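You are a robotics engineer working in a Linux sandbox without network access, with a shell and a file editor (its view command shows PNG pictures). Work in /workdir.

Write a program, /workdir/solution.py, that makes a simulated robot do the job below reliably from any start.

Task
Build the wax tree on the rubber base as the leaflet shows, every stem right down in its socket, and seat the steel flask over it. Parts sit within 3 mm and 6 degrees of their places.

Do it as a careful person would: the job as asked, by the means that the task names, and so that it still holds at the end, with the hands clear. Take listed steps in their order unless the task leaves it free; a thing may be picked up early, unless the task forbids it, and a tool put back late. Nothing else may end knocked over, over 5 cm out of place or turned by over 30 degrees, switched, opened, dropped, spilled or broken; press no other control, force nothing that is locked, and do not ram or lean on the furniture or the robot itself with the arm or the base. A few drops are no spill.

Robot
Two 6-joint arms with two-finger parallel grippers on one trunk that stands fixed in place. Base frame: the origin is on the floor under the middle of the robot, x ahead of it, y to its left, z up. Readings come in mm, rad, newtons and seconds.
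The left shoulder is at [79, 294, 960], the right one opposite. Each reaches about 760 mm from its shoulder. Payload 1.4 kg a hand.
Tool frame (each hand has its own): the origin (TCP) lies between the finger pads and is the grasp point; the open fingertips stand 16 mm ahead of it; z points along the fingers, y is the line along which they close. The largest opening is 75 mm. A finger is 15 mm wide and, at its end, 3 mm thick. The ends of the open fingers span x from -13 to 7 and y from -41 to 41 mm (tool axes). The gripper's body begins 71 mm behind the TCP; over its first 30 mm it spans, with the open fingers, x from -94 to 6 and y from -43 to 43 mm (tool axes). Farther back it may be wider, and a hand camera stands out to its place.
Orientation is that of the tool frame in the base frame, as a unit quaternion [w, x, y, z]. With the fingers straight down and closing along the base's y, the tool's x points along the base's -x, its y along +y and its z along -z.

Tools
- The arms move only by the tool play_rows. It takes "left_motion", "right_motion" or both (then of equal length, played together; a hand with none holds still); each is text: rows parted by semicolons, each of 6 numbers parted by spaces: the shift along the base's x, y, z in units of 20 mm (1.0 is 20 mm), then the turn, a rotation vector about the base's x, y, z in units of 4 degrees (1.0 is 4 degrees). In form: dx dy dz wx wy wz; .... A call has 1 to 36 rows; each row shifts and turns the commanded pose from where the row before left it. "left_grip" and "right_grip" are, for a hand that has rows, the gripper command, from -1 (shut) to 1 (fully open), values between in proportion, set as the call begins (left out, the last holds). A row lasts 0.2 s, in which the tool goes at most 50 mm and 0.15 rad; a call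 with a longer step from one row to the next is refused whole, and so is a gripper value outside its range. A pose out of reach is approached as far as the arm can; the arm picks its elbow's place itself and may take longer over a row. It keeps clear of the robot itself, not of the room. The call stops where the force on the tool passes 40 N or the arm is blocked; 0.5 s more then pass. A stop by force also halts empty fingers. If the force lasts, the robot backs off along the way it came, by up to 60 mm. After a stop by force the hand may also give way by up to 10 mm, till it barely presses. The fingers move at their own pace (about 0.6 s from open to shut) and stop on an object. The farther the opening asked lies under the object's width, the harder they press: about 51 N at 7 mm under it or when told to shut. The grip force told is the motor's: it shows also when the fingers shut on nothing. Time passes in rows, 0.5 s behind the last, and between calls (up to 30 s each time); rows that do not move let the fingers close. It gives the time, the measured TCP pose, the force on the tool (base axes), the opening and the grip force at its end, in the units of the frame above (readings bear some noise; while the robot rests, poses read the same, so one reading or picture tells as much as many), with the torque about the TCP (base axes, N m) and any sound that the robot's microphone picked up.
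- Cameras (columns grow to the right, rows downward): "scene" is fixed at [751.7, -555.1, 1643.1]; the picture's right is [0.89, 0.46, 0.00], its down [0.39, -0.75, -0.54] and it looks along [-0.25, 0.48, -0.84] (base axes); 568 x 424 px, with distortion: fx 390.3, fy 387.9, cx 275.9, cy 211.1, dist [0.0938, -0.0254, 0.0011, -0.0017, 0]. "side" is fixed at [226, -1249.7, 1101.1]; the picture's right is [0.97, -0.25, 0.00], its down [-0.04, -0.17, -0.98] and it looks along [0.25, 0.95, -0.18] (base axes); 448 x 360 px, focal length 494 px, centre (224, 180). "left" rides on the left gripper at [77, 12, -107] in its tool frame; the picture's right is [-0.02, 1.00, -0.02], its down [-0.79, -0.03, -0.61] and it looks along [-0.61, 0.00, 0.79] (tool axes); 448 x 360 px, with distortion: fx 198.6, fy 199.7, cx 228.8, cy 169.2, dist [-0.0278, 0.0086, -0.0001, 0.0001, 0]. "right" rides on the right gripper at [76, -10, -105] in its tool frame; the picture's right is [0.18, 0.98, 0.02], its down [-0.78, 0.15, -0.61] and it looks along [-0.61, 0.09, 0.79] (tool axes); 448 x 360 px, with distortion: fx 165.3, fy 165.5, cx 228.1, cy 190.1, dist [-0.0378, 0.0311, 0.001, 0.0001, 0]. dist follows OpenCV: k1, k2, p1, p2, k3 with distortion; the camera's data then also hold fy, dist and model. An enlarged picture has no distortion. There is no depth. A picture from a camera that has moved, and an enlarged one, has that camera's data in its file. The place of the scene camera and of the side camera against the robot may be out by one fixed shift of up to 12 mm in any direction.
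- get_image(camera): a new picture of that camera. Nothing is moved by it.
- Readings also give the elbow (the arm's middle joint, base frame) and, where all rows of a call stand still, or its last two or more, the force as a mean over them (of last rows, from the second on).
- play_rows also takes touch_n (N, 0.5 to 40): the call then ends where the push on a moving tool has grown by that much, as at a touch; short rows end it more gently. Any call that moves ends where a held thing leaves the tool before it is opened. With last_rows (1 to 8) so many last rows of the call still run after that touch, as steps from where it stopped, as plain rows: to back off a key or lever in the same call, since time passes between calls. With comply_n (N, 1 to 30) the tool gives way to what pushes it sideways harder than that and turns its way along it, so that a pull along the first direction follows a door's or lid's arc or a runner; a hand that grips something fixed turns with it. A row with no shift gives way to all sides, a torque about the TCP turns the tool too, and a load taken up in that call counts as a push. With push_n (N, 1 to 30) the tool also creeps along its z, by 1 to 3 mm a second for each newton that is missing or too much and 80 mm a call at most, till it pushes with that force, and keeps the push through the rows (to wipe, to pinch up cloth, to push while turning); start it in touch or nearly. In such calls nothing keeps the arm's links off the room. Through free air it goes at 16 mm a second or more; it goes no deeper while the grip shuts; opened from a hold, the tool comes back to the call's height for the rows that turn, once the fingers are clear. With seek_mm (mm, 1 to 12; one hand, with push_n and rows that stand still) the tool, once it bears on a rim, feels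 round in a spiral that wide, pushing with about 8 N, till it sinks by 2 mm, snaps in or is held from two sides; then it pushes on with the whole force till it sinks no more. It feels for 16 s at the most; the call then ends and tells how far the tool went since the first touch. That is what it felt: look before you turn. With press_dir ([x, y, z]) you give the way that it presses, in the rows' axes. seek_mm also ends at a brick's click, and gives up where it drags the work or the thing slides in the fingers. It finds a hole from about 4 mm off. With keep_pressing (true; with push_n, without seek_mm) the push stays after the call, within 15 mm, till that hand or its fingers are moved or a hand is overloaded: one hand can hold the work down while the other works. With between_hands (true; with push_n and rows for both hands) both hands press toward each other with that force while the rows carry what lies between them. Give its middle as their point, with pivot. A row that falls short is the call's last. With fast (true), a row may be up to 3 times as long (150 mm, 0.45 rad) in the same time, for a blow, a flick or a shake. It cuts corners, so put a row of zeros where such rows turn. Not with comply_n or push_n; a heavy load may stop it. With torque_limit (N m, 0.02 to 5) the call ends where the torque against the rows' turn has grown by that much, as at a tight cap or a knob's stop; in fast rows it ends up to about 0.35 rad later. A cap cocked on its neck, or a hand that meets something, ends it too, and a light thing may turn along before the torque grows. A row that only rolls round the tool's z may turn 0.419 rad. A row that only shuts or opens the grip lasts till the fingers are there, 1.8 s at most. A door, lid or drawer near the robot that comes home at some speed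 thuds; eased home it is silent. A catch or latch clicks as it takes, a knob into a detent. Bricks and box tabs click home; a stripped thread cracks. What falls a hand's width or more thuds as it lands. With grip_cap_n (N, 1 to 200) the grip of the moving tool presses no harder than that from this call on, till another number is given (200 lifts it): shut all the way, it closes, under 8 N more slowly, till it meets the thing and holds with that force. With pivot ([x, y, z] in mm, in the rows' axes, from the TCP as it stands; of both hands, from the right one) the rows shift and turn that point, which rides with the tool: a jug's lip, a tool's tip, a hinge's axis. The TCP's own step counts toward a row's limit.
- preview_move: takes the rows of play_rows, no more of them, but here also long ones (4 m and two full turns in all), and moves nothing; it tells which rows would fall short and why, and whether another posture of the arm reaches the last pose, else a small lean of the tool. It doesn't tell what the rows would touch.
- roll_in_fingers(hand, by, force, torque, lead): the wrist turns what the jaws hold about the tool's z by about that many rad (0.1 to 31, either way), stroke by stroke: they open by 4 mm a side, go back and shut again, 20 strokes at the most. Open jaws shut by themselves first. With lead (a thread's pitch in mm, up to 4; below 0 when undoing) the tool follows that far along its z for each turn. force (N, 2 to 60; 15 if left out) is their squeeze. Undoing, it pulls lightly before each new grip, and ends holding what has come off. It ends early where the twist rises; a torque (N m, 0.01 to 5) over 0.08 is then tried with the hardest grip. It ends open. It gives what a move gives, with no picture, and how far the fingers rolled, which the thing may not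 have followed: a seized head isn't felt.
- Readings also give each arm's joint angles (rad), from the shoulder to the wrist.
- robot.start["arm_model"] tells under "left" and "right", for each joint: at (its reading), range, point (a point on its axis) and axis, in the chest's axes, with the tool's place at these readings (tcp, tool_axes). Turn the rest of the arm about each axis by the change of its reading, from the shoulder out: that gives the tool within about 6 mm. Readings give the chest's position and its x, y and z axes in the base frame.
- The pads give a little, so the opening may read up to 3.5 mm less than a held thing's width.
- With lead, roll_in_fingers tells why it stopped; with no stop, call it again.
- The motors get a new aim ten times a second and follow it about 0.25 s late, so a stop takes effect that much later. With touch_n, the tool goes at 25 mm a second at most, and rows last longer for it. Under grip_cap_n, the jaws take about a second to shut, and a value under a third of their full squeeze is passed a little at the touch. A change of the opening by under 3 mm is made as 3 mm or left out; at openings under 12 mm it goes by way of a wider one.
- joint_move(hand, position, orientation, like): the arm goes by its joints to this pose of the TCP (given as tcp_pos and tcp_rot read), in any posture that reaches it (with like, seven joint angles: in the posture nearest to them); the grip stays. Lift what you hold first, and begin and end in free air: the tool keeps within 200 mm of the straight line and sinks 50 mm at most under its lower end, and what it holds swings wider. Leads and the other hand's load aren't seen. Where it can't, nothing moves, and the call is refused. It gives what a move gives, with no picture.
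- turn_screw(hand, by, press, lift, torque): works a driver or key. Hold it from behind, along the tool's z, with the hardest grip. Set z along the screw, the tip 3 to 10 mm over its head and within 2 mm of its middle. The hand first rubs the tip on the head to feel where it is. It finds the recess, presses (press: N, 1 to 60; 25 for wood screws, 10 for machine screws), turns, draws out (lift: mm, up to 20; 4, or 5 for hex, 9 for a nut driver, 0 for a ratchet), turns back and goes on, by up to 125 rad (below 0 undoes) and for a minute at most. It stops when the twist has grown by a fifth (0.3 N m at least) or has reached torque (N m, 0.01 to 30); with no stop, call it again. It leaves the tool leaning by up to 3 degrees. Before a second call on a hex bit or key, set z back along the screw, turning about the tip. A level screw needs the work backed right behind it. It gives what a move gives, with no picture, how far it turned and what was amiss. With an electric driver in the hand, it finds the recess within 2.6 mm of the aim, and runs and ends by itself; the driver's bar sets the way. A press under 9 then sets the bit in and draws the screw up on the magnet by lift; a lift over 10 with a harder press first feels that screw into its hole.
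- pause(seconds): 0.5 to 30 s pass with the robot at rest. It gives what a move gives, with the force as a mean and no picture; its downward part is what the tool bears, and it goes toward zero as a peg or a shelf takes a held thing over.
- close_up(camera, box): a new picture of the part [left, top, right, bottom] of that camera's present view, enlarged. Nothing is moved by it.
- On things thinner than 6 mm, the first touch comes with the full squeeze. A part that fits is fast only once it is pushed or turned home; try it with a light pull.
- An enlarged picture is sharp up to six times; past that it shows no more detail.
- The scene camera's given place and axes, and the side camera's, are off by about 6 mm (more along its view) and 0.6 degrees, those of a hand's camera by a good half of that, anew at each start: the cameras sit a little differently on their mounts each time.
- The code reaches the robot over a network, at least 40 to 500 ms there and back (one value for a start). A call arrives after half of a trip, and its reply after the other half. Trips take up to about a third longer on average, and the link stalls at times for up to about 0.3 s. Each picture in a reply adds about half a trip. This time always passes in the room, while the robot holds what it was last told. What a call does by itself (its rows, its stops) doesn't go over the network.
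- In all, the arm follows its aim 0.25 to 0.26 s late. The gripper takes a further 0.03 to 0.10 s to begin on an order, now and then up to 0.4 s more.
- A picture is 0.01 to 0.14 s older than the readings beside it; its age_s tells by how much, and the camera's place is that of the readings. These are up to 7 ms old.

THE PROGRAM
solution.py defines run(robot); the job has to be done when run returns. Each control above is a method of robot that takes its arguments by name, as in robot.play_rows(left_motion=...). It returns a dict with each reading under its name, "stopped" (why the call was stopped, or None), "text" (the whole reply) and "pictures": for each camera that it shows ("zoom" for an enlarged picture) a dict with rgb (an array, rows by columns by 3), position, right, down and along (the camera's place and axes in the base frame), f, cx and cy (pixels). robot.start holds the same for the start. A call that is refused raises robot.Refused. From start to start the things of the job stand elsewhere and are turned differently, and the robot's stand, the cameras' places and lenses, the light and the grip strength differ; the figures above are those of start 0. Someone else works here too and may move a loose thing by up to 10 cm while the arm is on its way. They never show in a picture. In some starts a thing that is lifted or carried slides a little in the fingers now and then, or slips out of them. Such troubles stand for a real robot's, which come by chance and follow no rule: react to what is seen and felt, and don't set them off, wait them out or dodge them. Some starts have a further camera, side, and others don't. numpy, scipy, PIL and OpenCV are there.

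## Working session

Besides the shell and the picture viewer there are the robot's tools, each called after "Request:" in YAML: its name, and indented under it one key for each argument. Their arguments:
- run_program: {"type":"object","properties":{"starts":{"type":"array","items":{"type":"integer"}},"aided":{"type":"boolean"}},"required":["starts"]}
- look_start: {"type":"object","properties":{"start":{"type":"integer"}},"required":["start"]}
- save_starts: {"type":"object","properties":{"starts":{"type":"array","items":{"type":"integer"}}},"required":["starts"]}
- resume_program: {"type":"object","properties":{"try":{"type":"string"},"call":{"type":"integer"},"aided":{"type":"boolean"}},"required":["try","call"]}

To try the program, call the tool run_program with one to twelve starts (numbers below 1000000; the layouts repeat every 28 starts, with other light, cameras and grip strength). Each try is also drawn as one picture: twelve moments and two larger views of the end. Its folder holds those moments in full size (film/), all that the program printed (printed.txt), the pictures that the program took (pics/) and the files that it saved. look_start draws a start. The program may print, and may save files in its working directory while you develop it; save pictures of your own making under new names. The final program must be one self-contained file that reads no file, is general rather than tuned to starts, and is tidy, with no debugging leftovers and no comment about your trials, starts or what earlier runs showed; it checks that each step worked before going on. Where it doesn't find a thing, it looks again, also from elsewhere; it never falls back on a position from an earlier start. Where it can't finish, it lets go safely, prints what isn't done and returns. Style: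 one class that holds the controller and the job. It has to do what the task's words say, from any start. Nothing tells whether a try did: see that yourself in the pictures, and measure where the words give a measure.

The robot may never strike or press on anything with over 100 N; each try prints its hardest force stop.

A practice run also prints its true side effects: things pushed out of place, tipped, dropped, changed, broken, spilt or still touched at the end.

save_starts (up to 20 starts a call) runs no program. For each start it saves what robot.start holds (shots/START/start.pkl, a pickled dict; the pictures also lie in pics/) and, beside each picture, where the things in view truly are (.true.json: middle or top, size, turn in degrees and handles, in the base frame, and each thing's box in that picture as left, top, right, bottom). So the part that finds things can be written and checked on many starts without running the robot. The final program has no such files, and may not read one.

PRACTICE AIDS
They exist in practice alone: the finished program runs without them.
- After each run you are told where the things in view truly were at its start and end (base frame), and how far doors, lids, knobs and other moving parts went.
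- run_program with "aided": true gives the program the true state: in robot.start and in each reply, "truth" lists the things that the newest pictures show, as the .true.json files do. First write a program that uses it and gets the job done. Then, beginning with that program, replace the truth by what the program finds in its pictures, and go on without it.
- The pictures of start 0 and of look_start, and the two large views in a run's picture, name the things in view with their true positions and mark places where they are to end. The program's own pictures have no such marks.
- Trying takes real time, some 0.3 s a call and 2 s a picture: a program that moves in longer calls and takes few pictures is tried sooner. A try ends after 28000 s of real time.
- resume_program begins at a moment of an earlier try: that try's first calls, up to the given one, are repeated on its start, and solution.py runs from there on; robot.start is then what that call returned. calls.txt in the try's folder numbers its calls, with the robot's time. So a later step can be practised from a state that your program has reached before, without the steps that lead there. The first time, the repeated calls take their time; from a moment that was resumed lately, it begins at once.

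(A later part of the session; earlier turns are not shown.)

```bash
cd /workdir && cat src/i_plan.py
```

```text
    # ------------------------------------------------------------ choosing grips and places

    def vary(self, costs):
        """Costs, upset the more the more steps have just failed, so that the next try differs."""
        return costs + min(self.failures, 4) * (2 * self.random.random() + self.random.random(np.shape(costs)))

    def grip_costs(self, arm, tools, widths, cost, lift, opening, obstacles, held=False, wary=False):
        """Adds what it costs to have the tool at each pose, to come or go with open fingers and to lift.

        A grip that is held already may do with smaller margins. A wary hand keeps out of
        room that has not been seen to be free, unless looking again and again has not helped.
        """
        stages = joints(arm, np.array([tools, tools @ shift(-STANDOFF * Z), shift(lift) @ tools]))
        spare, deepest = leeway(arm, stages).min(0), 5 + 15 * max(self.failures - 1, 0) if wary else np.inf
        cost = cost + np.where(spare > 0.02 - 0.06 * held, 0.25 / np.maximum(spare, 0.02), np.inf)
        for snag in self.snags[-6:] * wary:
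            cost = cost + 8 * np.exp(-np.sum(((tools @ shift(-STANDOFF * Z) @ arm.mount)[..., :3, 3] - snag) ** 2, axis=-1) / 50 ** 2)
        for q, weight in zip(stages, (10, 5, 3)):
            live = np.isfinite(cost)
            if live.any():
                spans = [np.broadcast_to(span, live.shape)[live] for span in (widths, widths + opening)]
                room, dip = self.clearance(bulk(arm, q[live], *spans), obstacles)
                cost[live] += np.where((room > 1 - 1.5 * held) & (dip < deepest), weight / np.clip(room, 1, 25), np.inf) + np.sqrt(dip)
        return cost

    def has_room(self, arm, thing, grip):
        q = joints(arm, self.world(thing) @ grip.T)
        return leeway(arm, q) > -0.05 and self.clearance(bulk(arm, q, grip.width, grip.width + grip.opening), self.obstacles(thing))[0][0] > -0.5

    def lift_for(self, thing):
        return (45 if thing.kind is FLASK else 30) * Z if thing.parent is self.bench else (thing.seat.clear + 20) * self.world(thing)[:3, 2]

    def taking_costs(self, arm, thing, T, lift=30 * Z):
        kind, grips = thing.kind, thing.kind.grips
        costs = np.where(grips.rough & (self.is_in_rack(thing) or thing.parent in self.things), np.inf, own_costs(kind))
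        return self.grip_costs(arm, T @ kind.twins[:, None] @ grips.T, grips.width, costs, lift, grips.opening, self.obstacles(thing), wary=True)

    def fitting_costs(self, arm, seat, tree=(), gone=(), held=False):
        """What each twin of each grip, or of the grip that is held, costs at a seat. The hand's camera should see the part's tip."""
        kind, T = seat.kind, self.world(seat.parent) @ seat.T
        grips = Record(T=inverse(arm.load.T)[None], width=arm.width, rough=arm.grip.rough) if held else kind.grips
        tools, ousted = T @ kind.twins[:, None] @ grips.T, [thing for thing in self.things if thing.seat is seat or thing.kind is kind is BASE]
        obstacles = self.obstacles(*ousted, *gone) + [apply(item.T, studs(item.shape, 5)) for item in tree]
        if seat.parent is self.bench:
            return self.grip_costs(arm, tools, grips.width, 0, 25 * Z, OPEN_TO_LEAVE, obstacles, held)
        cost = self.grip_costs(arm, tools, grips.width, np.where(grips.rough, np.inf, 0), (seat.clear + 22) * T[:3, 2], OPEN_TO_LEAVE, obstacles, held)
        live = np.isfinite(cost)
        if kind is not FLASK:
            cost += 10 * ~in_view(arm.camera.lens, (inverse(tools @ arm.mount) @ T @ shift(kind.tip - 15 * Z))[..., :3, 3], 0.02)
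        if kind in TIERS and live.any():
            marks = apply(T, kind.tip + seat.depth * Z + np.array([(0, y, z) for y in (-4, 4) for z in (2, 9)]))
            tree = tree or [item for item in self.scenery() if item.owner and item.owner.seat and item.owner not in ousted]
            cost[live] += 10 * (1 - visible_share(marks, (tools[live] @ arm.mount)[:, :3, 3], tree))
        return cost

    def ways_to_fit(self, thing, T, lift, fitting):
        """For each seat, given its fitting costs: the cheapest way to get a part there from T, as (cost, arm, grip)."""
        kind, ways = thing.kind, [[] for _ in fitting]
        for arm in self.arms:
            taking = self.vary(self.taking_costs(arm, thing, T, lift))
            for costs, found in zip(fitting, ways):
                onward = np.minimum(onward_costs(arm, kind, taking.min(0), costs), RELAY_COST)
                found.append(((taking + onward).min(), arm, cheapest(kind, kind.grips, taking + onward)))
        return [min(found, key=lambda way: way[0]) for found in ways]

    def seat_costs(self, seat):
        return {arm: self.fitting_costs(arm, seat).min(0) for arm in self.arms}

    def meeting(self, giver, costs):
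        """The cheapest way to pass on what a hand holds, given what each grip costs the other: (cost, the giver's posture, that grip)."""
        taker, kind = giver.other, giver.load.kind
        offers = np.tile(np.eye(4), (50000, 1, 1))
        offers[:, :3, :3] = Rotation.random(len(offers), self.random).as_matrix()
        offers[:, :3, 3] = self.random.uniform([280, -150, 80], [540, 150, 320], (len(offers), 3)) + self.bench.T[:3, 3]
        giving = joints(giver, np.array([offers, offers @ shift(-STANDOFF * Z)]))
        live = leeway(giver, giving).min(0) > 0.25
        offers, giving, obstacles, best = offers[live], giving[:, live], self.obstacles(), (np.inf, None, None)
        ease = 0.08 * np.abs(giving[0] - giver.goal).sum(1)
        ease += (offers[:, 2, 3] - self.bench.T[2, 3] - 80) / 150 + 2 * np.exp(-self.room_for()[cells(offers[:, :3, 3])] / 30)  # best low over the bare bench
        for _ in range(40):
            cost, grip = PASSING_COST + costs.min(), cheapest(kind, kind.grips, costs)
            if cost + 2 >= best[0]:
                break
            costs.flat[costs.argmin()] = np.inf
            taking = joints(taker, np.array([offers @ giver.load.T @ grip.T @ shift(-back * Z) for back in (0, STANDOFF)]))
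            spare = np.minimum(leeway(taker, taking), leeway(giver, giving)).min(0)
            effort = cost + ease + 0.3 / np.maximum(spare, 0.01)
            for n in np.argsort(effort)[:min(25, np.sum((spare > 0.1) & (effort + 0.5 < best[0])))]:
                bodies = bulk(giver, giving[:, n], 0, giver.width), bulk(taker, taking[:, n], 0, 30)
                rooms, dips = np.hstack([self.clearance(body, obstacles) for body in bodies])
                least = min(rooms.min() - 15, arms_distance(*bodies).min())
                total = effort[n] + 25 / np.clip(least, 1e-3, 30) + dips.max() / 5
                if least > 3 and total < best[0]:
                    best = total, giving[0, n], grip
                    self.note = round(cost, 1), round(least), offers[n, :3, 3].round()  # DEV
        return best

    def way_to_pass(self, giver, fitting):
        """The cheapest meeting from which a ring gets to its seat: in the other hand or, if need be, by being passed back."""
        kind = giver.load.kind
        costs = self.vary(passing_costs(giver, kind, giver.load.T, giver.width, min(giver.grip.opening, OPEN_TO_LEAVE)))
        way = self.meeting(giver, costs + fitting[giver.other])
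        if way[0] > RELAY_COST - 8:
            way = self.meeting(giver, costs + onward_costs(giver.other, kind, costs.min(0), fitting))
        return way

    def room_for(self, *things):
        """For each cell of the bench, how far it is from all but some parts and the bare top."""
        free = cv2.morphologyEx((self.bare > 1).astype(np.uint8), cv2.MORPH_CLOSE, np.ones((3, 3)))
        for points in self.obstacles(*things):
            free[cells(points)] = 0
        return CELL * cv2.distanceTransform(free, cv2.DIST_L2, 5)

    def way_to_swivel(self, thing):
        """The cheapest way to swivel a ring that stands in the rack: (cost, arm, prod, push)."""
        T, ways = self.world(thing), []
        for arm in self.arms:
            costs = self.vary(self.grip_costs(arm, T @ thing.kind.twins[:, None] @ PRODS.T, 0, 0, 0 * Z, 0, self.obstacles(thing), wary=True))
            prod = cheapest(thing.kind, PRODS, costs)
            ways.append((costs.min(), arm, prod, -13 * np.sign(prod.T[1, 3]) * T[:3, 1]))
        return min(ways, key=lambda way: way[0])

    def way_to_draw(self, thing):
        """The cheapest way to draw a lying ring nearer and into the open: (cost, arm, hook, pull)."""
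        kind, T, room, obstacles, best = thing.kind, self.world(thing), self.room_for(thing), self.obstacles(thing), (np.inf,)
        tools = T @ kind.twins[:, None] @ hooks(kind).T
        for arm, angle in itertools.product(self.arms, range(0, 360, 15)):
            pulls, costs = apply(turn(angle * DEG * Z), np.outer(range(0, 76, 15), X)), 0
            rooms = np.minimum(room[cells(T[:3, 3] + pulls)], 60)
            bother = 0.4 * np.maximum(np.linalg.norm((T[:3, 3] + pulls - arm.foot)[:, :2], axis=1) - EASY_REACH, 0) - 0.3 * rooms
            for k in range(1, len(pulls)):
                if rooms[k] < min(rooms[0] - 3, 20) or bother[k:].min() >= bother[0]:
                    break
                costs = np.maximum(costs, self.grip_costs(arm, tools, 0, hooks(kind).cost, pulls[k], 0, obstacles, wary=True))
                if k > 1 and bother[k] < bother[0]:
                    total = self.vary(2 * costs + bother[k])
                    best = min(best, (total.min(), arm, cheapest(kind, hooks(kind), total), pulls[k]), key=lambda way: way[0])
        return best

    def free_spots(self, thing, count, movable=()):
        """Places on the bare bench with room for a part, well apart, the handiest for both arms first."""
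        room = self.room_for(thing, *movable) - min(thing.kind.shape.radius, 57)
        cost = np.where(room > 8, np.linalg.norm(BENCH_GRID - HANDY_PLACE, axis=-1) - 2 * np.minimum(room, 45), np.inf)
        spots = []
        while len(spots) < count and cost.min() < np.inf:
            spots.append(BENCH_GRID.reshape(-1, 3)[cost.argmin()])
            cost[np.linalg.norm(BENCH_GRID - spots[-1], axis=-1) < 40] = np.inf
        return spots

    def bench_seat(self, kind, spot, yaw):
        return make_seat(kind, self.bench, shift(spot) @ turn(yaw * Z) @ kind.rests[0].T, 0)

    def way_to_relay(self, arm, fitting):
        """The cheapest place to set a part down so that it can be taken anew with a grip that suits its seat: (cost, place, twin)."""
        thing, best = arm.load, (np.inf,)
        for spot, yaw in itertools.product(self.free_spots(thing, 5), range(0, 360 if thing.kind in TIERS else 90, 30)):
            place = self.bench_seat(thing.kind, spot, yaw * DEG)
            costs = self.fitting_costs(arm, place, held=True)
            if costs.min() < np.inf:
                cost = 12 + costs.min() + self.ways_to_fit(thing, self.bench.T @ place.T, 30 * Z, [fitting])[0][0]
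                best = min(best, (cost, place, thing.kind.twins[costs.argmin()]), key=lambda way: way[0])
        return best

    def small_parts(self, site=None):
        """The hubs and rings that lie loose on the bench, or only those that lie on a site for the base."""
        return [thing for thing in self.known() if thing.parent is self.bench and thing.kind in (HUB, *TIERS) and not thing.rest.holder
                and (not site or np.linalg.norm((self.surface(thing) - self.world(site)[:3, 3])[:, :2], axis=1).min() < 64)]

    def site_cost(self, site, fetching):
        """How hard it would be to clear a site, to build the tree there and to watch that. fetching is what a ring costs each hand."""
        base, blockers = Record(parent=self.bench, T=site.T), self.small_parts(site)
        sprue = sprue_seat(base)
        hub = hub_seat(sprue, 0)
        tree = [prop(seat.kind.shape, self.world(seat)) for seat in (site, sprue, hub)]
        costs = [min(70, *[(self.fitting_costs(arm, seat, tree[:parts], [self.base, *blockers]) + own_costs(seat.kind)).min()
                           + 2 * fetching[arm] * (seat.parent is hub) for arm in self.arms])
                 for seat, parts in [(flask_seat(base), 1), (hub, 2)] + [(seat, 3) for seat in ring_seats(hub, TIERS[0])]]
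        distance = max(np.linalg.norm((site.T[:3, 3] - arm.foot)[:2]) for arm in self.arms)
        return sum(costs) + sum(4 if thing.kind is HUB else 10 for thing in blockers) + max(distance - 500, 0) / 12
```

```bash
cd /workdir && cat src/j_job.py
```

```text
    # ------------------------------------------------------------ finding the parts

    def go_home(self, arm):
        if np.any(arm.goal != arm.home) and not self.is_laden(arm):
            if self.route(arm, arm.home, self.body(arm.other)) is None:
                self.arrive(arm, [tool_at(arm, arm.home)], self.bench.T[:3, 3] + HANDY_PLACE, [], Z)
            self.travel(arm, arm.home)

    def stand_back(self):
        for arm in self.arms * 2:
            with contextlib.suppress(RuntimeError):
                self.go_home(arm)

    def tour(self, thorough):
        """Searches the bench with the hands' cameras from several places; unless thorough, only till all parts are found."""
        for (aside, slant), (arm, side) in itertools.product(((300, 0.3), (50, 0.8)), zip(self.arms, (1, -1))):
            if not arm.load and (thorough or len(self.known()) < len(self.things)):
                ahead = np.mean([HANDY_PLACE] + [self.middle(thing) for thing in self.known()], axis=0)[0]
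                with contextlib.suppress(RuntimeError):
                    self.take_post(arm, self.bench.T[:3, 3] + [ahead, side * aside, 0], unit(np.array([-0.25, side * slant, 1])), 330)
                    self.scan(arm.camera)
                    self.go_home(arm)

    def survey(self):
        """Gets to know the arms, the parts and the free room on the bench."""
        self.scan(self.fixed_cameras[0])
        for arm in self.arms:
            if not arm.friction.any():
                self.look_at_fingers(arm.camera, arm)
                self.scan(arm.camera)
                self.set_opening(arm, 20)
                self.look_at_fingers(arm.camera, arm)
                self.measure_friction(arm)
        self.scan(self.fixed_cameras[0])
        self.tour(True)
        self.surveyed = True
        log("missing", [thing.kind.name for thing in self.things if not thing.found], "unsure", [thing.kind.name for thing in self.known() if not thing.sure])  # DEV

    def search(self, kind):
        """Looks for a missing part from where the hands are, then with all cameras and from other places."""
        log("SEARCH", kind.name)  # DEV
        for arm in self.arms:
            if self.missing(kind):
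                self.scan(arm.camera)
        if self.missing(kind):
            self.stand_back()
        for camera in self.fixed_cameras + [arm.camera for arm in self.arms]:
            if self.missing(kind):
                self.scan(camera)
        if self.missing(kind):
            self.tour(False)
        for thing in self.missing(kind):
            thing.handled, self.mistakes = True, []

    def arms_for(self, thing):
        """The arms in the order in which they suit a close look at a part."""
        return sorted(itertools.filterfalse(self.is_laden, self.arms), key=lambda arm: (bool(arm.load), np.linalg.norm(arm.foot - self.middle(thing))))

    def inspect(self, thing):
        """Takes a close look at a part and at the room round it."""
        arm = self.arms_for(thing)[0]
        self.go_home(arm.other)
        self.take_post(arm, self.middle(thing), unit(Z + self.random.normal(0, 0.4, 3)), 230 + 130 * (self.failures % 2))
        thing.checked = True
        log("INSPECT", thing.kind.name)  # DEV
        if not self.look(arm.camera, [thing])[0]:
            self.lose(thing)
        self.scan(arm.camera)

    def find_base(self):
        """Finds where the base is and how it is turned."""
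        if not self.base.found:
            self.search(BASE)
        for arm in self.arms_for(self.base) * self.base.found:
            tree = self.carried_by(self.base)
            self.go_home(arm.other)
            self.take_post(arm, self.middle(self.base), unit(Z - 0.6 * X * bool(tree)), 230 if tree else 190)
            if tree:
                self.check_turn(self.base)
            if self.look(arm.camera, [self.base] + tree)[0] if tree else self.read_hole(arm.camera):
                self.base.checked = True
                return
        self.lose(self.base)
        raise RuntimeError("the base is not to be seen")

    def check_tree(self, things):
        """Looks at parts of the tree from several sides, and notes whether they still sit well.

        One that does not show where nothing hides it is missing.
        """
        sightings, misses = np.zeros((2, len(things)))
        self.unsettle(self.base, 2)
        for arm in [arm for arm in self.arms * 4 if not arm.load][:4]:
            due = list(itertools.compress(things, sightings < 2))
            if due:
                focus = np.mean([self.middle(thing) for thing in due], axis=0)
                self.take_post(arm, focus, unit(Z + self.random.normal(0, 0.5, 3)), 170, None,
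                               [nearest_few(self.surface(thing), self.middle(thing) + 30 * Z) for thing in due], self.scenery_round(focus))
                seen = self.look(arm.camera, [*{thing.parent: 0 for thing in things}, *things])[-len(things):]
                sightings += seen
                misses += ~seen & [self.shown(arm.camera, thing) > 0.6 for thing in things]
        for thing, seen, missed in zip(things, sightings, misses):
            thing.checked = True
            log("  tree", thing.kind.name, seen, missed, (self.misfit(thing, thing.seat).all * [1, 1, 1, 57, 57, 57]).round(1))  # DEV
            if seen:
                thing.seated = self.sits_well(thing, 2 * thing.seated) or bool(self.carried_by(thing))
            elif (missed > 1 or not thing.seated) and not self.carried_by(thing):
                self.lose(thing)

    # ------------------------------------------------------------ the job

    def occupant(self, seat):
        return next((thing for thing in self.things if thing.seat is seat and thing.seated), None)

    def steps(self):
        """The leaflet's steps, each as the seats that it fills."""
        yield [sprue_seat(self.base)]
        sprue = self.occupant(sprue_seat(self.base))
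        for tier, kind in enumerate(TIERS):
            yield [hub_seat(sprue, tier)]
            yield ring_seats(self.occupant(hub_seat(sprue, tier)), kind)
        yield [flask_seat(self.base)]

    def open_seats(self):
        """What is left of the first step that is not done."""
        return next(filter(None, ([seat for seat in seats if not self.occupant(seat)] for seats in self.steps())), [])

    def choose_site(self):
        """A place for the base where the hands get at all sides of the tree, or None if they do where it is."""
        spots = np.unique(self.free_spots(self.base, 4) + self.free_spots(self.base, 4, self.small_parts()), axis=0)
        sites = [self.bench_seat(BASE, spot, yaw * DEG) for spot in spots for yaw in range(0, 90, 15)]
        racked = list(filter(self.is_in_rack, self.known()))
        fetching = {arm: sum(min(self.taking_costs(arm, ring, self.world(ring)).min(), 18) / len(racked) for ring in racked) for arm in self.arms}
        costs = [self.site_cost(make_seat(BASE, self.bench, self.base.T, 0), fetching) - 5] + [self.site_cost(site, fetching) for site in sites]
        log("site", np.round([*fetching.values()]), self.base.T[:2, 3].round(), round(costs[0] + 5), round(min(costs[1:], default=0)), sites and sites[np.argmin(costs[1:])].T[:2, 3])  # DEV
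        return ([None] + sites)[np.argmin(costs)]

    def move_base(self, site):
        """Picks up the base, or first a part that lies where the base is to go."""
        for thing in self.small_parts(site):
            spots = [spot for spot in self.free_spots(thing, 30) if np.linalg.norm(spot - site.T[:3, 3]) > 115][:4]
            if spots:
                return self.fetch([self.bench_seat(thing.kind, spot, yaw) for spot in spots for yaw in thing.kind.rests[0].yaws[::3]], [thing])
        self.fetch([site])

    def fetch(self, seats, things=None):
        """Picks up a part for one of some seats, the hardest seat first."""
        kind = seats[0].kind
        things = things or [thing for thing in self.known() if thing.kind is kind and not thing.seated]
        things = [thing for thing in things if thing.seat in seats] or things
        if not things:
            self.search(kind)
            raise RuntimeError(f"a {kind.name} was missing")
        fitting = [self.seat_costs(seat) for seat in seats]
        ways = [self.ways_to_fit(thing, self.world(thing), self.lift_for(thing), fitting) for thing in things]
        costs = np.minimum([[way[0] for way in row] for row in ways], 1000)
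        log("costs", costs.min(1).round(), costs.min(0).round())  # DEV
        i, j = min(zip(*linear_sum_assignment(costs)), key=lambda pair: costs[pair] - 2 * min(50, *map(np.min, fitting[pair[1]].values())))
        thing, (cost, arm, grip) = things[i], ways[i][j]
        if cost < np.inf:
            thing.bound_for = seats[j]
            return self.pick(arm, thing, grip)
        way = (np.inf,)
        if thing.checked and self.is_in_rack(thing):
            way = self.way_to_swivel(thing)
        elif thing.checked and kind in TIERS and abs(self.world(thing)[2, 1]) > 0.9:
            way = self.way_to_draw(thing)
        if way[0] < np.inf:
            return self.draw(thing, *way[1:])
        self.inspect(thing)
        raise RuntimeError(f"no hand could take the {kind.name}")

    def deliver(self, arm):
        """Takes what a hand holds a step nearer to its seat: into it, into the other hand or to a better place."""
        kind, seat = arm.load.kind, arm.load.bound_for
        fitting, direct = self.seat_costs(seat), self.vary(self.fitting_costs(arm, seat, held=True))
        passing = self.way_to_pass(arm, fitting) if kind in TIERS and direct.min() > PASSING_COST + min(fitting[arm.other].min(), 20) + 4 else (np.inf,)
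        relay = self.way_to_relay(arm, fitting) if min(direct.min(), passing[0]) > RELAY_COST else (np.inf,)
        log("  direct", direct.min().round(1), "passing", round(passing[0], 1), "relay", round(relay[0], 1))  # DEV
        if min(direct.min(), passing[0], relay[0]) == np.inf:
            self.put_aside(arm)
        elif relay[0] < min(direct.min(), passing[0]):
            self.set_down(arm, *relay[1:])
        elif passing[0] < direct.min():
            self.hand_over(arm, *passing[1:])
        elif seat.parent is self.bench:
            self.set_down(arm, seat, kind.twins[direct.argmin()])
        else:
            self.insert(arm, seat, kind.twins[direct.argmin()])

    def recover(self):
        """After a step has failed: gets the hands clear, and finds out what has become of the parts in question."""
        known = self.known()
        for arm in self.arms:
            if arm.way_out is not None:
                arm.trim = arm.free_trim
                self.back_out(arm)
        for arm in self.arms:
            if arm.load and (arm.width < 0.7 or not self.find_in_hand(arm)):
                if arm.width < 0.35 * arm.grip.width:
                    self.lose(arm.load)
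                else:
                    self.put_aside(arm)
        while self.doubted:
            thing = self.doubted[-1]
            if thing.found and thing.parent is self.bench:
                self.lose(thing)
                for neighbour in filter(self.is_in_rack, self.known() if self.is_in_rack(thing) else ()):
                    self.unsettle(neighbour, 5)
            elif thing.found and thing.parent in self.things:
                self.find_base()
                self.check_tree([thing])
            self.doubted.pop()
        for kind in {thing.kind for thing in known if not thing.found}:
            self.search(kind)
        if self.failures % 3 == 0:
            self.stand_back()

    def next_step(self):
        carrier, seats = next((arm for arm in self.arms if arm.load), None), self.open_seats()
        unchecked = [thing for thing in self.things if thing.kind in TIERS and thing.seated and not thing.checked]
        if not self.surveyed:
            self.survey()
        elif not self.base.checked:
            self.find_base()
        elif carrier and (carrier.load.bound_for.parent is self.bench or carrier.load.bound_for in seats):
            self.deliver(carrier)
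        elif carrier:
            self.put_aside(carrier)
        elif unchecked and seats[0].kind not in TIERS:
            self.find_base()
            self.check_tree(unchecked)
        elif self.base.seated or self.carried_by(self.base) or not (site := self.choose_site()):
            self.fetch(seats)
        else:
            self.move_base(site)

    def build(self):
        """Works through the leaflet till it is done, or till step after step has brought nothing."""
        most = idle = 0
        while self.open_seats() and idle < 30:
            self.checkpoint()  # DEV
            try:
                if self.troubled:
                    self.recover()
                self.troubled = False
                self.next_step()
            except (RuntimeError, self.robot.Refused) as trouble:
                log(f"TROUBLE [{self.robot.n}]", trouble)  # DEV
                self.troubled, self.failures = str(trouble), self.failures + 1
            done = sum(thing.seated for thing in self.things)
            idle, self.failures = (0, 0) if done > most else (idle + 1, self.failures)
            most = max(most, done)

    def finish(self):
        """Puts down what is still held, takes the hands clear and tells how far the job got."""
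        for arm in self.arms * 3:
            with contextlib.suppress(RuntimeError, self.robot.Refused):
                self.back_out(arm)
                if arm.load:
                    self.put_aside(arm)
                self.go_home(arm)
        left = [thing.kind.name for thing in self.things[1:] if not thing.seated]
        print(f"Not done ({self.troubled or 'no headway'}). Not in place: {', '.join(left)}." if left else "The tree is built and the flask is seated.")


def run(robot):
    builder = WaxTreeBuilder(robot)
    try:
        builder.build()
    finally:
        builder.finish()
```

```bash
cd /workdir && cat src/h_hand.py
```

```text
    # ------------------------------------------------------------ taking and letting go

    def travel(self, arm, q):
        path = self.route(arm, q, self.body(arm.other))
        if path is None:
            raise RuntimeError(f"no clear way for the {arm.name} arm")
        arm.free_trim = arm.trim
        self.follow(arm, path)

    def arrive(self, arm, poses, focus, watched, across):
        """Takes a hand to the first of the poses that it will work in, and posts the other hand to watch.

        watched lists parts and where they will be.
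        """
        postures = joints(arm, np.array(poses))
        path = self.route(arm, postures[0])
        if path is None:
            raise RuntimeError(f"no clear way for the {arm.name} arm")
        scenery = self.scenery_round(focus) + self.arm_scenery(arm, postures[-1], 2.5) + [prop(thing.kind.shape, T) for thing, T in watched if thing is arm.load]
        groups = [nearest_few(apply(T, thing.kind.studs), focus) for thing, T in watched]
        distance = max([190] + [3.2 * thing.kind.shape.radius for thing, _ in watched])
        self.take_post(arm.other, focus, across, distance, bulk(arm, np.vstack([path[::3], postures]), 0, arm.width), groups, scenery)
        self.travel(arm, postures[0])

    def observe(self, arm, thing, marks=(), strict=False):
        """Looks at a part with both hands' cameras, and at the parts that mark its seat.

        One of those has to show, and so has the part, unless it goes out of sight on its way
        into the seat. If strict, it has to show to the working hand unless something hides it.
        """
        before, sightings, proof = self.belief(), [], 0
        for camera in (arm.camera, arm.other.camera):
            thing.proof = 0
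            sightings.append(self.look(camera, [*marks, thing]))
            proof += thing.proof
        seen = np.any(sightings, axis=0)
        if strict and not sightings[0][-1] and self.shown(arm.camera, thing) > 0.7:
            seen[-1] = False
        entering = marks and arm.load and self.misfit(thing, thing.bound_for).height < thing.bound_for.depth
        hidden = entering and not seen[-1] and all(self.shown(watcher.camera, thing) < 0.5 for watcher in self.arms)
        lacking = [thing] * (proof < 0 or not (seen[-1] or hidden)) + list(marks[-1:]) * (not seen[:-1].any())
        if lacking:
            self.return_to(before)
            self.doubted += lacking
            raise RuntimeError(f"the {lacking[0].kind.name} is not where it was")

    def make_up(self, arm, share):
        """Aims from now on so as to make up for a share of what the joints have missed."""
        arm.trim = np.clip(arm.trim + share * (arm.goal - arm.q), -arm.errors[0] - 0.13, -arm.errors[0] + 0.13)

    def come_again(self, arm, T, run_up):
        """Backs off and comes to T anew, so that the joints stop as they did the last time."""
        q = joints(arm, T)
        self.follow(arm, [*straight_path(arm, tool_at(arm, arm.goal), tool_at(arm, q + run_up), 4), *np.linspace(q + run_up, q, 8)])
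        self.note_arrival(arm, q + run_up)  # DEV

    def back_out(self, arm):
        """Leaves a tight place by the way that was noted for it."""
        way, arm.way_out = arm.way_out, None
        if way is not None:
            self.slide(arm, shift(way) @ tool_at(arm, arm.goal), 3 + np.linalg.norm(way) / 40)

    def dock(self, arm, thing, grip):
        """Brings open fingers round a part. Gives how far they are off the grip, between the pads."""
        def off_by(height, strict=False):
            self.unsettle(thing, 0.5)
            self.observe(arm, thing, strict=strict)
            miss = difference(shift(height * Z) @ self.world(thing) @ grip.T @ shift(10 * Z), arm.T @ shift(10 * Z))
            log(f"  dock [{self.robot.n}]", height, miss[:3].round(1), (miss[3:] / DEG).round(), "F", arm.force.round())  # DEV
            return miss

        tolerance = np.r_[np.array([1.3, 1.8, 1.3]) * max(thing.kind.catch, 1 if grip.width else 1.6), np.full(3, 0.1 if grip.rough else 0.06)]
        self.snags.append(self.world(arm.camera)[:3, 3])
        if np.any(np.abs(off_by(0, self.failures < 4) + STANDOFF * np.eye(6)[2]) > [20, 20, 20, 0.35, 0.35, 0.35]) or not self.has_room(arm, thing, grip):
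            raise RuntimeError(f"the {thing.kind.name} lies otherwise than it seemed")
        hover, back = grip.hover, Z if grip.hover else -arm.T[:3, 2]
        run_up, unloaded = run_up_for(arm, self.world(thing) @ grip.T, 12 * back), arm.force
        arm.way_out = STANDOFF * back
        self.make_up(arm, 1)
        trim, up, short = arm.trim, np.r_[arm.T[2, :3], 0, 0, 0], 0
        for attempt in range(10):
            self.come_again(arm, shift(hover * Z) @ self.world(thing) @ grip.T, run_up)
            miss, push = off_by(hover), (arm.force - unloaded) @ back
            if np.all(np.abs(miss - up * np.clip(up @ miss, -hover / 4, hover / 4)) < tolerance * (1 + 0.12 * attempt + (push > 6))):
                if hover:
                    self.slide(arm, shift(-(hover + grip.press + short + up @ miss) * Z) @ tool_at(arm, arm.goal), 2)
                    miss = off_by(0)
                    short = np.clip(up @ miss, 0, 3)
                if not hover or np.all(np.abs(miss - up * np.clip(up @ miss, -grip.press, 0)) < tolerance * [2, 1.6, 2 + grip.press * (0.25 + 0.1 * attempt), 2, 2, 2]):
                    self.snags.pop()
                    return miss
                if up @ miss > 7:
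                    break
            elif push > 8 or np.linalg.norm(arm.motion[:3, :6] @ (arm.trim - trim)) > 18:
                break
            else:
                self.make_up(arm, 0.7)
        raise RuntimeError(f"the {arm.name} hand does not get round the {thing.kind.name}")

    def grasp(self, arm, thing, grip):
        """Shuts a hand that stands off a part on it."""
        miss, arm.grip = self.dock(arm, thing, grip), grip
        self.follow(arm, 4 * [arm.goal], **{f"{arm.name}_grip": -1.0, "grip_cap_n": thing.kind.squeeze})
        log("  closed", arm.width, self.reply[f"{arm.name}_gripper_force"])  # DEV
        if not 0.35 * grip.width < arm.width < grip.width + (7 if grip.rough or thing.kind in (BASE, FLASK) else 0.5):
            self.doubted.append(thing)
            self.release(arm)
            raise RuntimeError(f"the {arm.name} hand did not get hold of the {thing.kind.name}")
        self.assume(thing, arm, inverse(nudge(grip.T @ shift(10 * Z), miss * [1, 0, 1, 0, 1, 0]) @ shift(-10 * Z)), spread(0.3, grip.rough * np.array([4, 10, 4])))
        arm.load, thing.seat, thing.seated, thing.handled = thing, None, False, True
        self.unsettle(thing, 3)

    def approach(self, arm, thing, grip, lift):
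        """Brings a hand to where it stands off a part, and the other hand to watch."""
        T = self.world(thing) @ grip.T
        log("PICK" if grip.width else "DRAW", thing.kind.name, self.middle(thing).round(), arm.name, round(grip.width, 1), inverse(grip.T)[:3, 2:].T.ravel().round(1), "pitch", round(np.arcsin(min(-T[2, 2], 1)) / DEG), *[lift.round()] * (not grip.width))  # DEV
        self.set_opening(arm, grip.width + grip.opening)
        sight = T[:3, :3] @ unit(arm.mount[:3, 3])
        self.arrive(arm, [T @ shift(-STANDOFF * Z), shift(lift) @ T, T], apply(T, 10 * Z), [(thing, self.world(thing))], skew(sight))
        if thing.parent is self.bench and thing.kind not in (BASE, FLASK):
            self.check_turn(thing)

    def draw(self, thing, arm, hook, pull):
        """Moves a ring with the fingertips, and looks where it has got to."""
        self.approach(arm, thing, hook, pull)
        thing.handled |= not thing.rest.holder
        self.dock(arm, thing, hook)
        self.slide(arm, shift(pull) @ tool_at(arm, arm.goal), 3)
        log("  drawn", (arm.T[:3, 3] - tool_at(arm, arm.goal)[:3, 3]).round(1), arm.force.round())  # DEV
        self.back_out(arm)
        before = thing.T
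        self.lose(thing)
        self.search(thing.kind)
        thing.checked = thing.found and np.dot(gap(before, thing.T), (1, 50)) > 15
        if not thing.checked:
            raise RuntimeError(f"the {thing.kind.name} did not follow the fingers")

    def is_stuck(self, arm):
        """Whether the rack has come up with a ring: then the hand feels its weight, and the stem does not show."""
        if self.robot.pause(seconds=1)[f"{arm.name}_ft_force"][2] > -1.8:
            return False
        stem = apply(self.world(arm.load), arm.load.kind.tip + np.outer((1, 4, 7), Z))
        self.take_post(arm.other, stem[0], [X, Y], 170, None, 2 * [stem], self.scenery_round(stem[0]) + self.arm_scenery(arm, arm.q, 2.5))
        arm.load.proof = 0
        self.look(arm.other.camera, [arm.load])
        log("STUCK?", arm.load.proof)  # DEV
        return arm.load.proof < 1

    def pick(self, arm, thing, grip):
        lift, in_rack = self.lift_for(thing), self.is_in_rack(thing)
        self.approach(arm, thing, grip, lift)
        self.grasp(arm, thing, grip)
        start, arm.way_out = tool_at(arm, arm.goal), lift
        self.back_out(arm)
        if in_rack and self.is_stuck(arm):
            self.slide(arm, start, 2)
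            self.lose(thing)
            self.release(arm)
            raise RuntimeError(f"the {thing.kind.name} stuck in the rack")
        if self.is_laden(arm):
            self.make_up(arm, 0.8)
            self.follow(arm, 3 * [arm.goal])
        self.observe(arm, thing)
        self.make_up(arm, 0.8)
        log("  in hand", (difference(grip.T, inverse(thing.T)) * [1, 1, 1, 57, 57, 57]).round(1))  # DEV

    def hand_over(self, giver, offer, grip):
        taker, thing = giver.other, giver.load
        log("PASS", *self.note, grip.width, inverse(grip.T)[:3, 2:].T.ravel().round(1))  # DEV
        self.set_opening(taker, grip.width + grip.opening)
        self.arrive(giver, [tool_at(giver, offer)], apply(tool_at(giver, offer), 10 * Z), [], Z)
        self.observe(giver, thing)
        self.travel(taker, joints(taker, self.world(thing) @ grip.T @ shift(-STANDOFF * Z)))
        self.grasp(taker, thing, grip)
        taker.way_out = None
        self.release(giver)
        self.observe(taker, thing)
        log("  in hand", (difference(grip.T, inverse(thing.T)) * [1, 1, 1, 57, 57, 57]).round(1))  # DEV

    def release(self, arm):
        """Opens a hand and draws it back."""
        self.relax(arm)
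        self.follow(arm, [arm.goal])
        arm.load, arm.way_out = None, -STANDOFF * arm.T[:3, 2]
        self.set_opening(arm, arm.width + min(arm.grip.opening, OPEN_TO_LEAVE))
        self.back_out(arm)

    def set_down(self, arm, seat, twin):
        """Lays what a hand holds on the bench."""
        thing, T = arm.load, self.bench.T @ seat.T @ twin
        log("SET", thing.kind.name, T[:3, 3], arm.name)  # DEV
        self.arrive(arm, [shift(height * Z) @ T @ inverse(thing.T) for height in (25, 0)], T[:3, 3], [(thing, T)], Z)
        self.observe(arm, thing)
        for camera in (arm.camera, arm.other.camera):
            self.get_bearings(camera, 2)
        self.make_up(arm, 1)
        arm.way_out = 30 * Z
        self.slide(arm, shift(-3 * Z) @ T @ inverse(thing.T), 2.5)
        self.assume(thing, self.bench, seat.T, thing.kind.rests[0].doubt / 9)
        thing.rest, thing.seat, thing.seated = thing.kind.rests[0], seat, thing is self.base
        self.release(arm)
        self.observe(arm, thing)

    def put_aside(self, arm):
        """Lets what a hand holds go just over a free place of the bench, however it may come to lie."""
        thing, body = arm.load, self.body(arm)
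        low = min(self.surface(thing)[:, 2].min(), hand_studs(body)[..., 2].min() - 3) - self.bench.T[2, 3]
        middle = self.middle(thing) * [1, 1, 0]
        poses = np.array([shift(spot + (2 - low) * Z) @ turn(yaw * Z) @ shift(-middle) @ arm.T
                          for spot in self.free_spots(thing, 8) for yaw in np.arange(0, 360, 15) * DEG])
        costs = self.grip_costs(arm, poses, arm.width, 0, 25 * Z, OPEN_TO_LEAVE, self.obstacles())
        log("ASIDE", thing.kind.name, costs.min())  # DEV
        if costs.min() == np.inf:
            self.go_home(arm)
            raise RuntimeError(f"no place to put the {thing.kind.name}")
        T = poses[self.vary(costs).argmin()]
        self.arrive(arm, [shift(25 * Z) @ T, T], T[:3, 3], [], Z)
        self.slide(arm, T, 3)
        self.lose(thing)
        self.release(arm)

    # ------------------------------------------------------------ fitting

    def misfit(self, thing, seat):
        """How far a part's tip is beside and above its place in a seat, and by how much the part leans and is twisted."""
        tip = shift(thing.kind.tip)
        miss = min((difference(self.world(seat.parent) @ seat.T @ twin @ tip, self.world(thing) @ tip) for twin in thing.kind.twins),
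                   key=lambda miss: abs(miss[5]))
        return Record(aside=np.hypot(*miss[:2]), height=miss[2], lean=np.hypot(*miss[3:5]), twist=abs(miss[5]),
                      all=miss,  # DEV
                      )

    def sits_well(self, thing, grace=0):
        """Whether a part is right down in its seat and not twisted by more than a few degrees."""
        miss = self.misfit(thing, thing.seat)
        return miss.aside < 2.8 and miss.height < 2.5 and (thing.kind is FLASK or miss.twist < (3 + max(thing.refits, grace)) * DEG)

    def check_fit(self, arm, thing, seat, touched):
        hubs = [hub for hub in self.things if hub.kind is HUB and hub.seated]
        self.unsettle(thing, touched)
        self.unsettle(seat.parent, touched)
        self.observe(arm, thing, (hubs or [self.base]) * (thing.kind is HUB) + [seat.parent])
        self.note_fit(arm, thing, seat)  # DEV
        return self.misfit(thing, seat)

    def insert(self, arm, seat, twin):
        """Brings what a hand holds over a seat and down into it. Lets go only once it is seen to be in."""
        thing, kind = arm.load, arm.load.kind
        log("INSERT", kind.name, arm.name, (self.world(seat.parent) @ seat.T)[:3, 2])  # DEV

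        def tool(height):
            return self.world(seat.parent) @ seat.T @ twin @ shift(height * Z) @ inverse(thing.T)

        mouth = tool(seat.depth) @ thing.T
        focus, axis = apply(mouth, kind.tip), mouth[:3, 2]
        across = unit(np.cross(axis, (tool(seat.depth) @ arm.mount)[:3, 3] - focus))
        watched = [(thing, tool(height) @ thing.T) for height in {seat.depth, seat.clear}] + [(seat.parent, self.world(seat.parent))]
        self.arrive(arm, [tool(seat.clear + 22), tool(0), tool(seat.depth)], focus, watched, across)
        self.check_fit(arm, thing, seat, 0.5)
        self.make_up(arm, 1)
        if not self.line_up(arm, seat, tool):
            self.base.checked = False
            raise RuntimeError(f"the {kind.name} does not go in")
        self.attach(thing, seat.parent)
        thing.seat, thing.checked = seat, False
        self.release(arm)
        self.check_fit(arm, thing, seat, 2)
        thing.seated = self.sits_well(thing)
        if not thing.seated:
            thing.refits += 1
            raise RuntimeError(f"the {kind.name} sits badly")

    def line_up(self, arm, seat, tool):
        """Comes to a seat's mouth again and again till the part is right over it, then pushes it home. Tells whether it went in."""
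        thing, axis = arm.load, self.world(seat)[:3, 2]
        height, run_up, held_off = seat.clear + 2, run_up_for(arm, tool(seat.depth), 12 * axis), 0
        for attempt in range(18):
            arm.way_out = (seat.clear + 22 - height) * axis
            self.come_again(arm, tool(height), run_up)
            miss = self.check_fit(arm, thing, seat, 0.2)
            held_off = (held_off + 1) * (miss.height > height + 4)
            if held_off > 2:
                break
            if height > seat.depth + 2 and miss.aside < 4:
                height = max(height - 28, seat.depth + 2)
            elif miss.aside < thing.kind.catch * (0.8 + 0.03 * attempt) and miss.lean < 3 * DEG and not held_off:
                if self.push_home(arm, seat, tool):
                    return True
                continue
            self.make_up(arm, 0.6)
        return False

    def push_home(self, arm, seat, tool):
        """Pushes a part that hovers over its seat down, circling where it catches. Draws it out again if that fails or the seat gives way."""
        thing, place = arm.load, self.world(seat)
        axis, miss, stuck, stalls = place[:3, 2], self.misfit(thing, seat), False, 0
        aim = seat.depth - 5.5
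        T = shift((aim - miss.height) * axis) @ tool_at(arm, arm.goal)
        while stalls < 3 and max(miss.aside, gap(place, self.world(seat))[0] - 1) < 1.5 + thing.kind.catch:
            arm.way_out = (seat.clear + 22 - aim) * axis
            self.slide(arm, T, 1.8 if aim > seat.depth - 12 else 3)
            if stuck:
                self.wiggle(arm, self.world(thing), 1.5 + 0.7 * stalls, (1 if thing.kind in TIERS else 4 + 1.5 * stalls) * DEG)
            before, miss = miss, self.check_fit(arm, thing, seat, 1 + stuck)
            if aim < 0 and miss.height < 1.5 + 0.4 * stalls:
                return True
            stuck = miss.height > max(aim + 2.5, 1.5)
            stalls += stuck and miss.height > before.height - 1.5
            aim = max(miss.height - (3.5 + stalls if stuck else 5 if miss.height > seat.depth - 4.5 else 20), -2 - stalls)
            T = tool(aim)
        self.slide(arm, shift((seat.depth + 5 - aim) * axis) @ T, 3)
        return False
```

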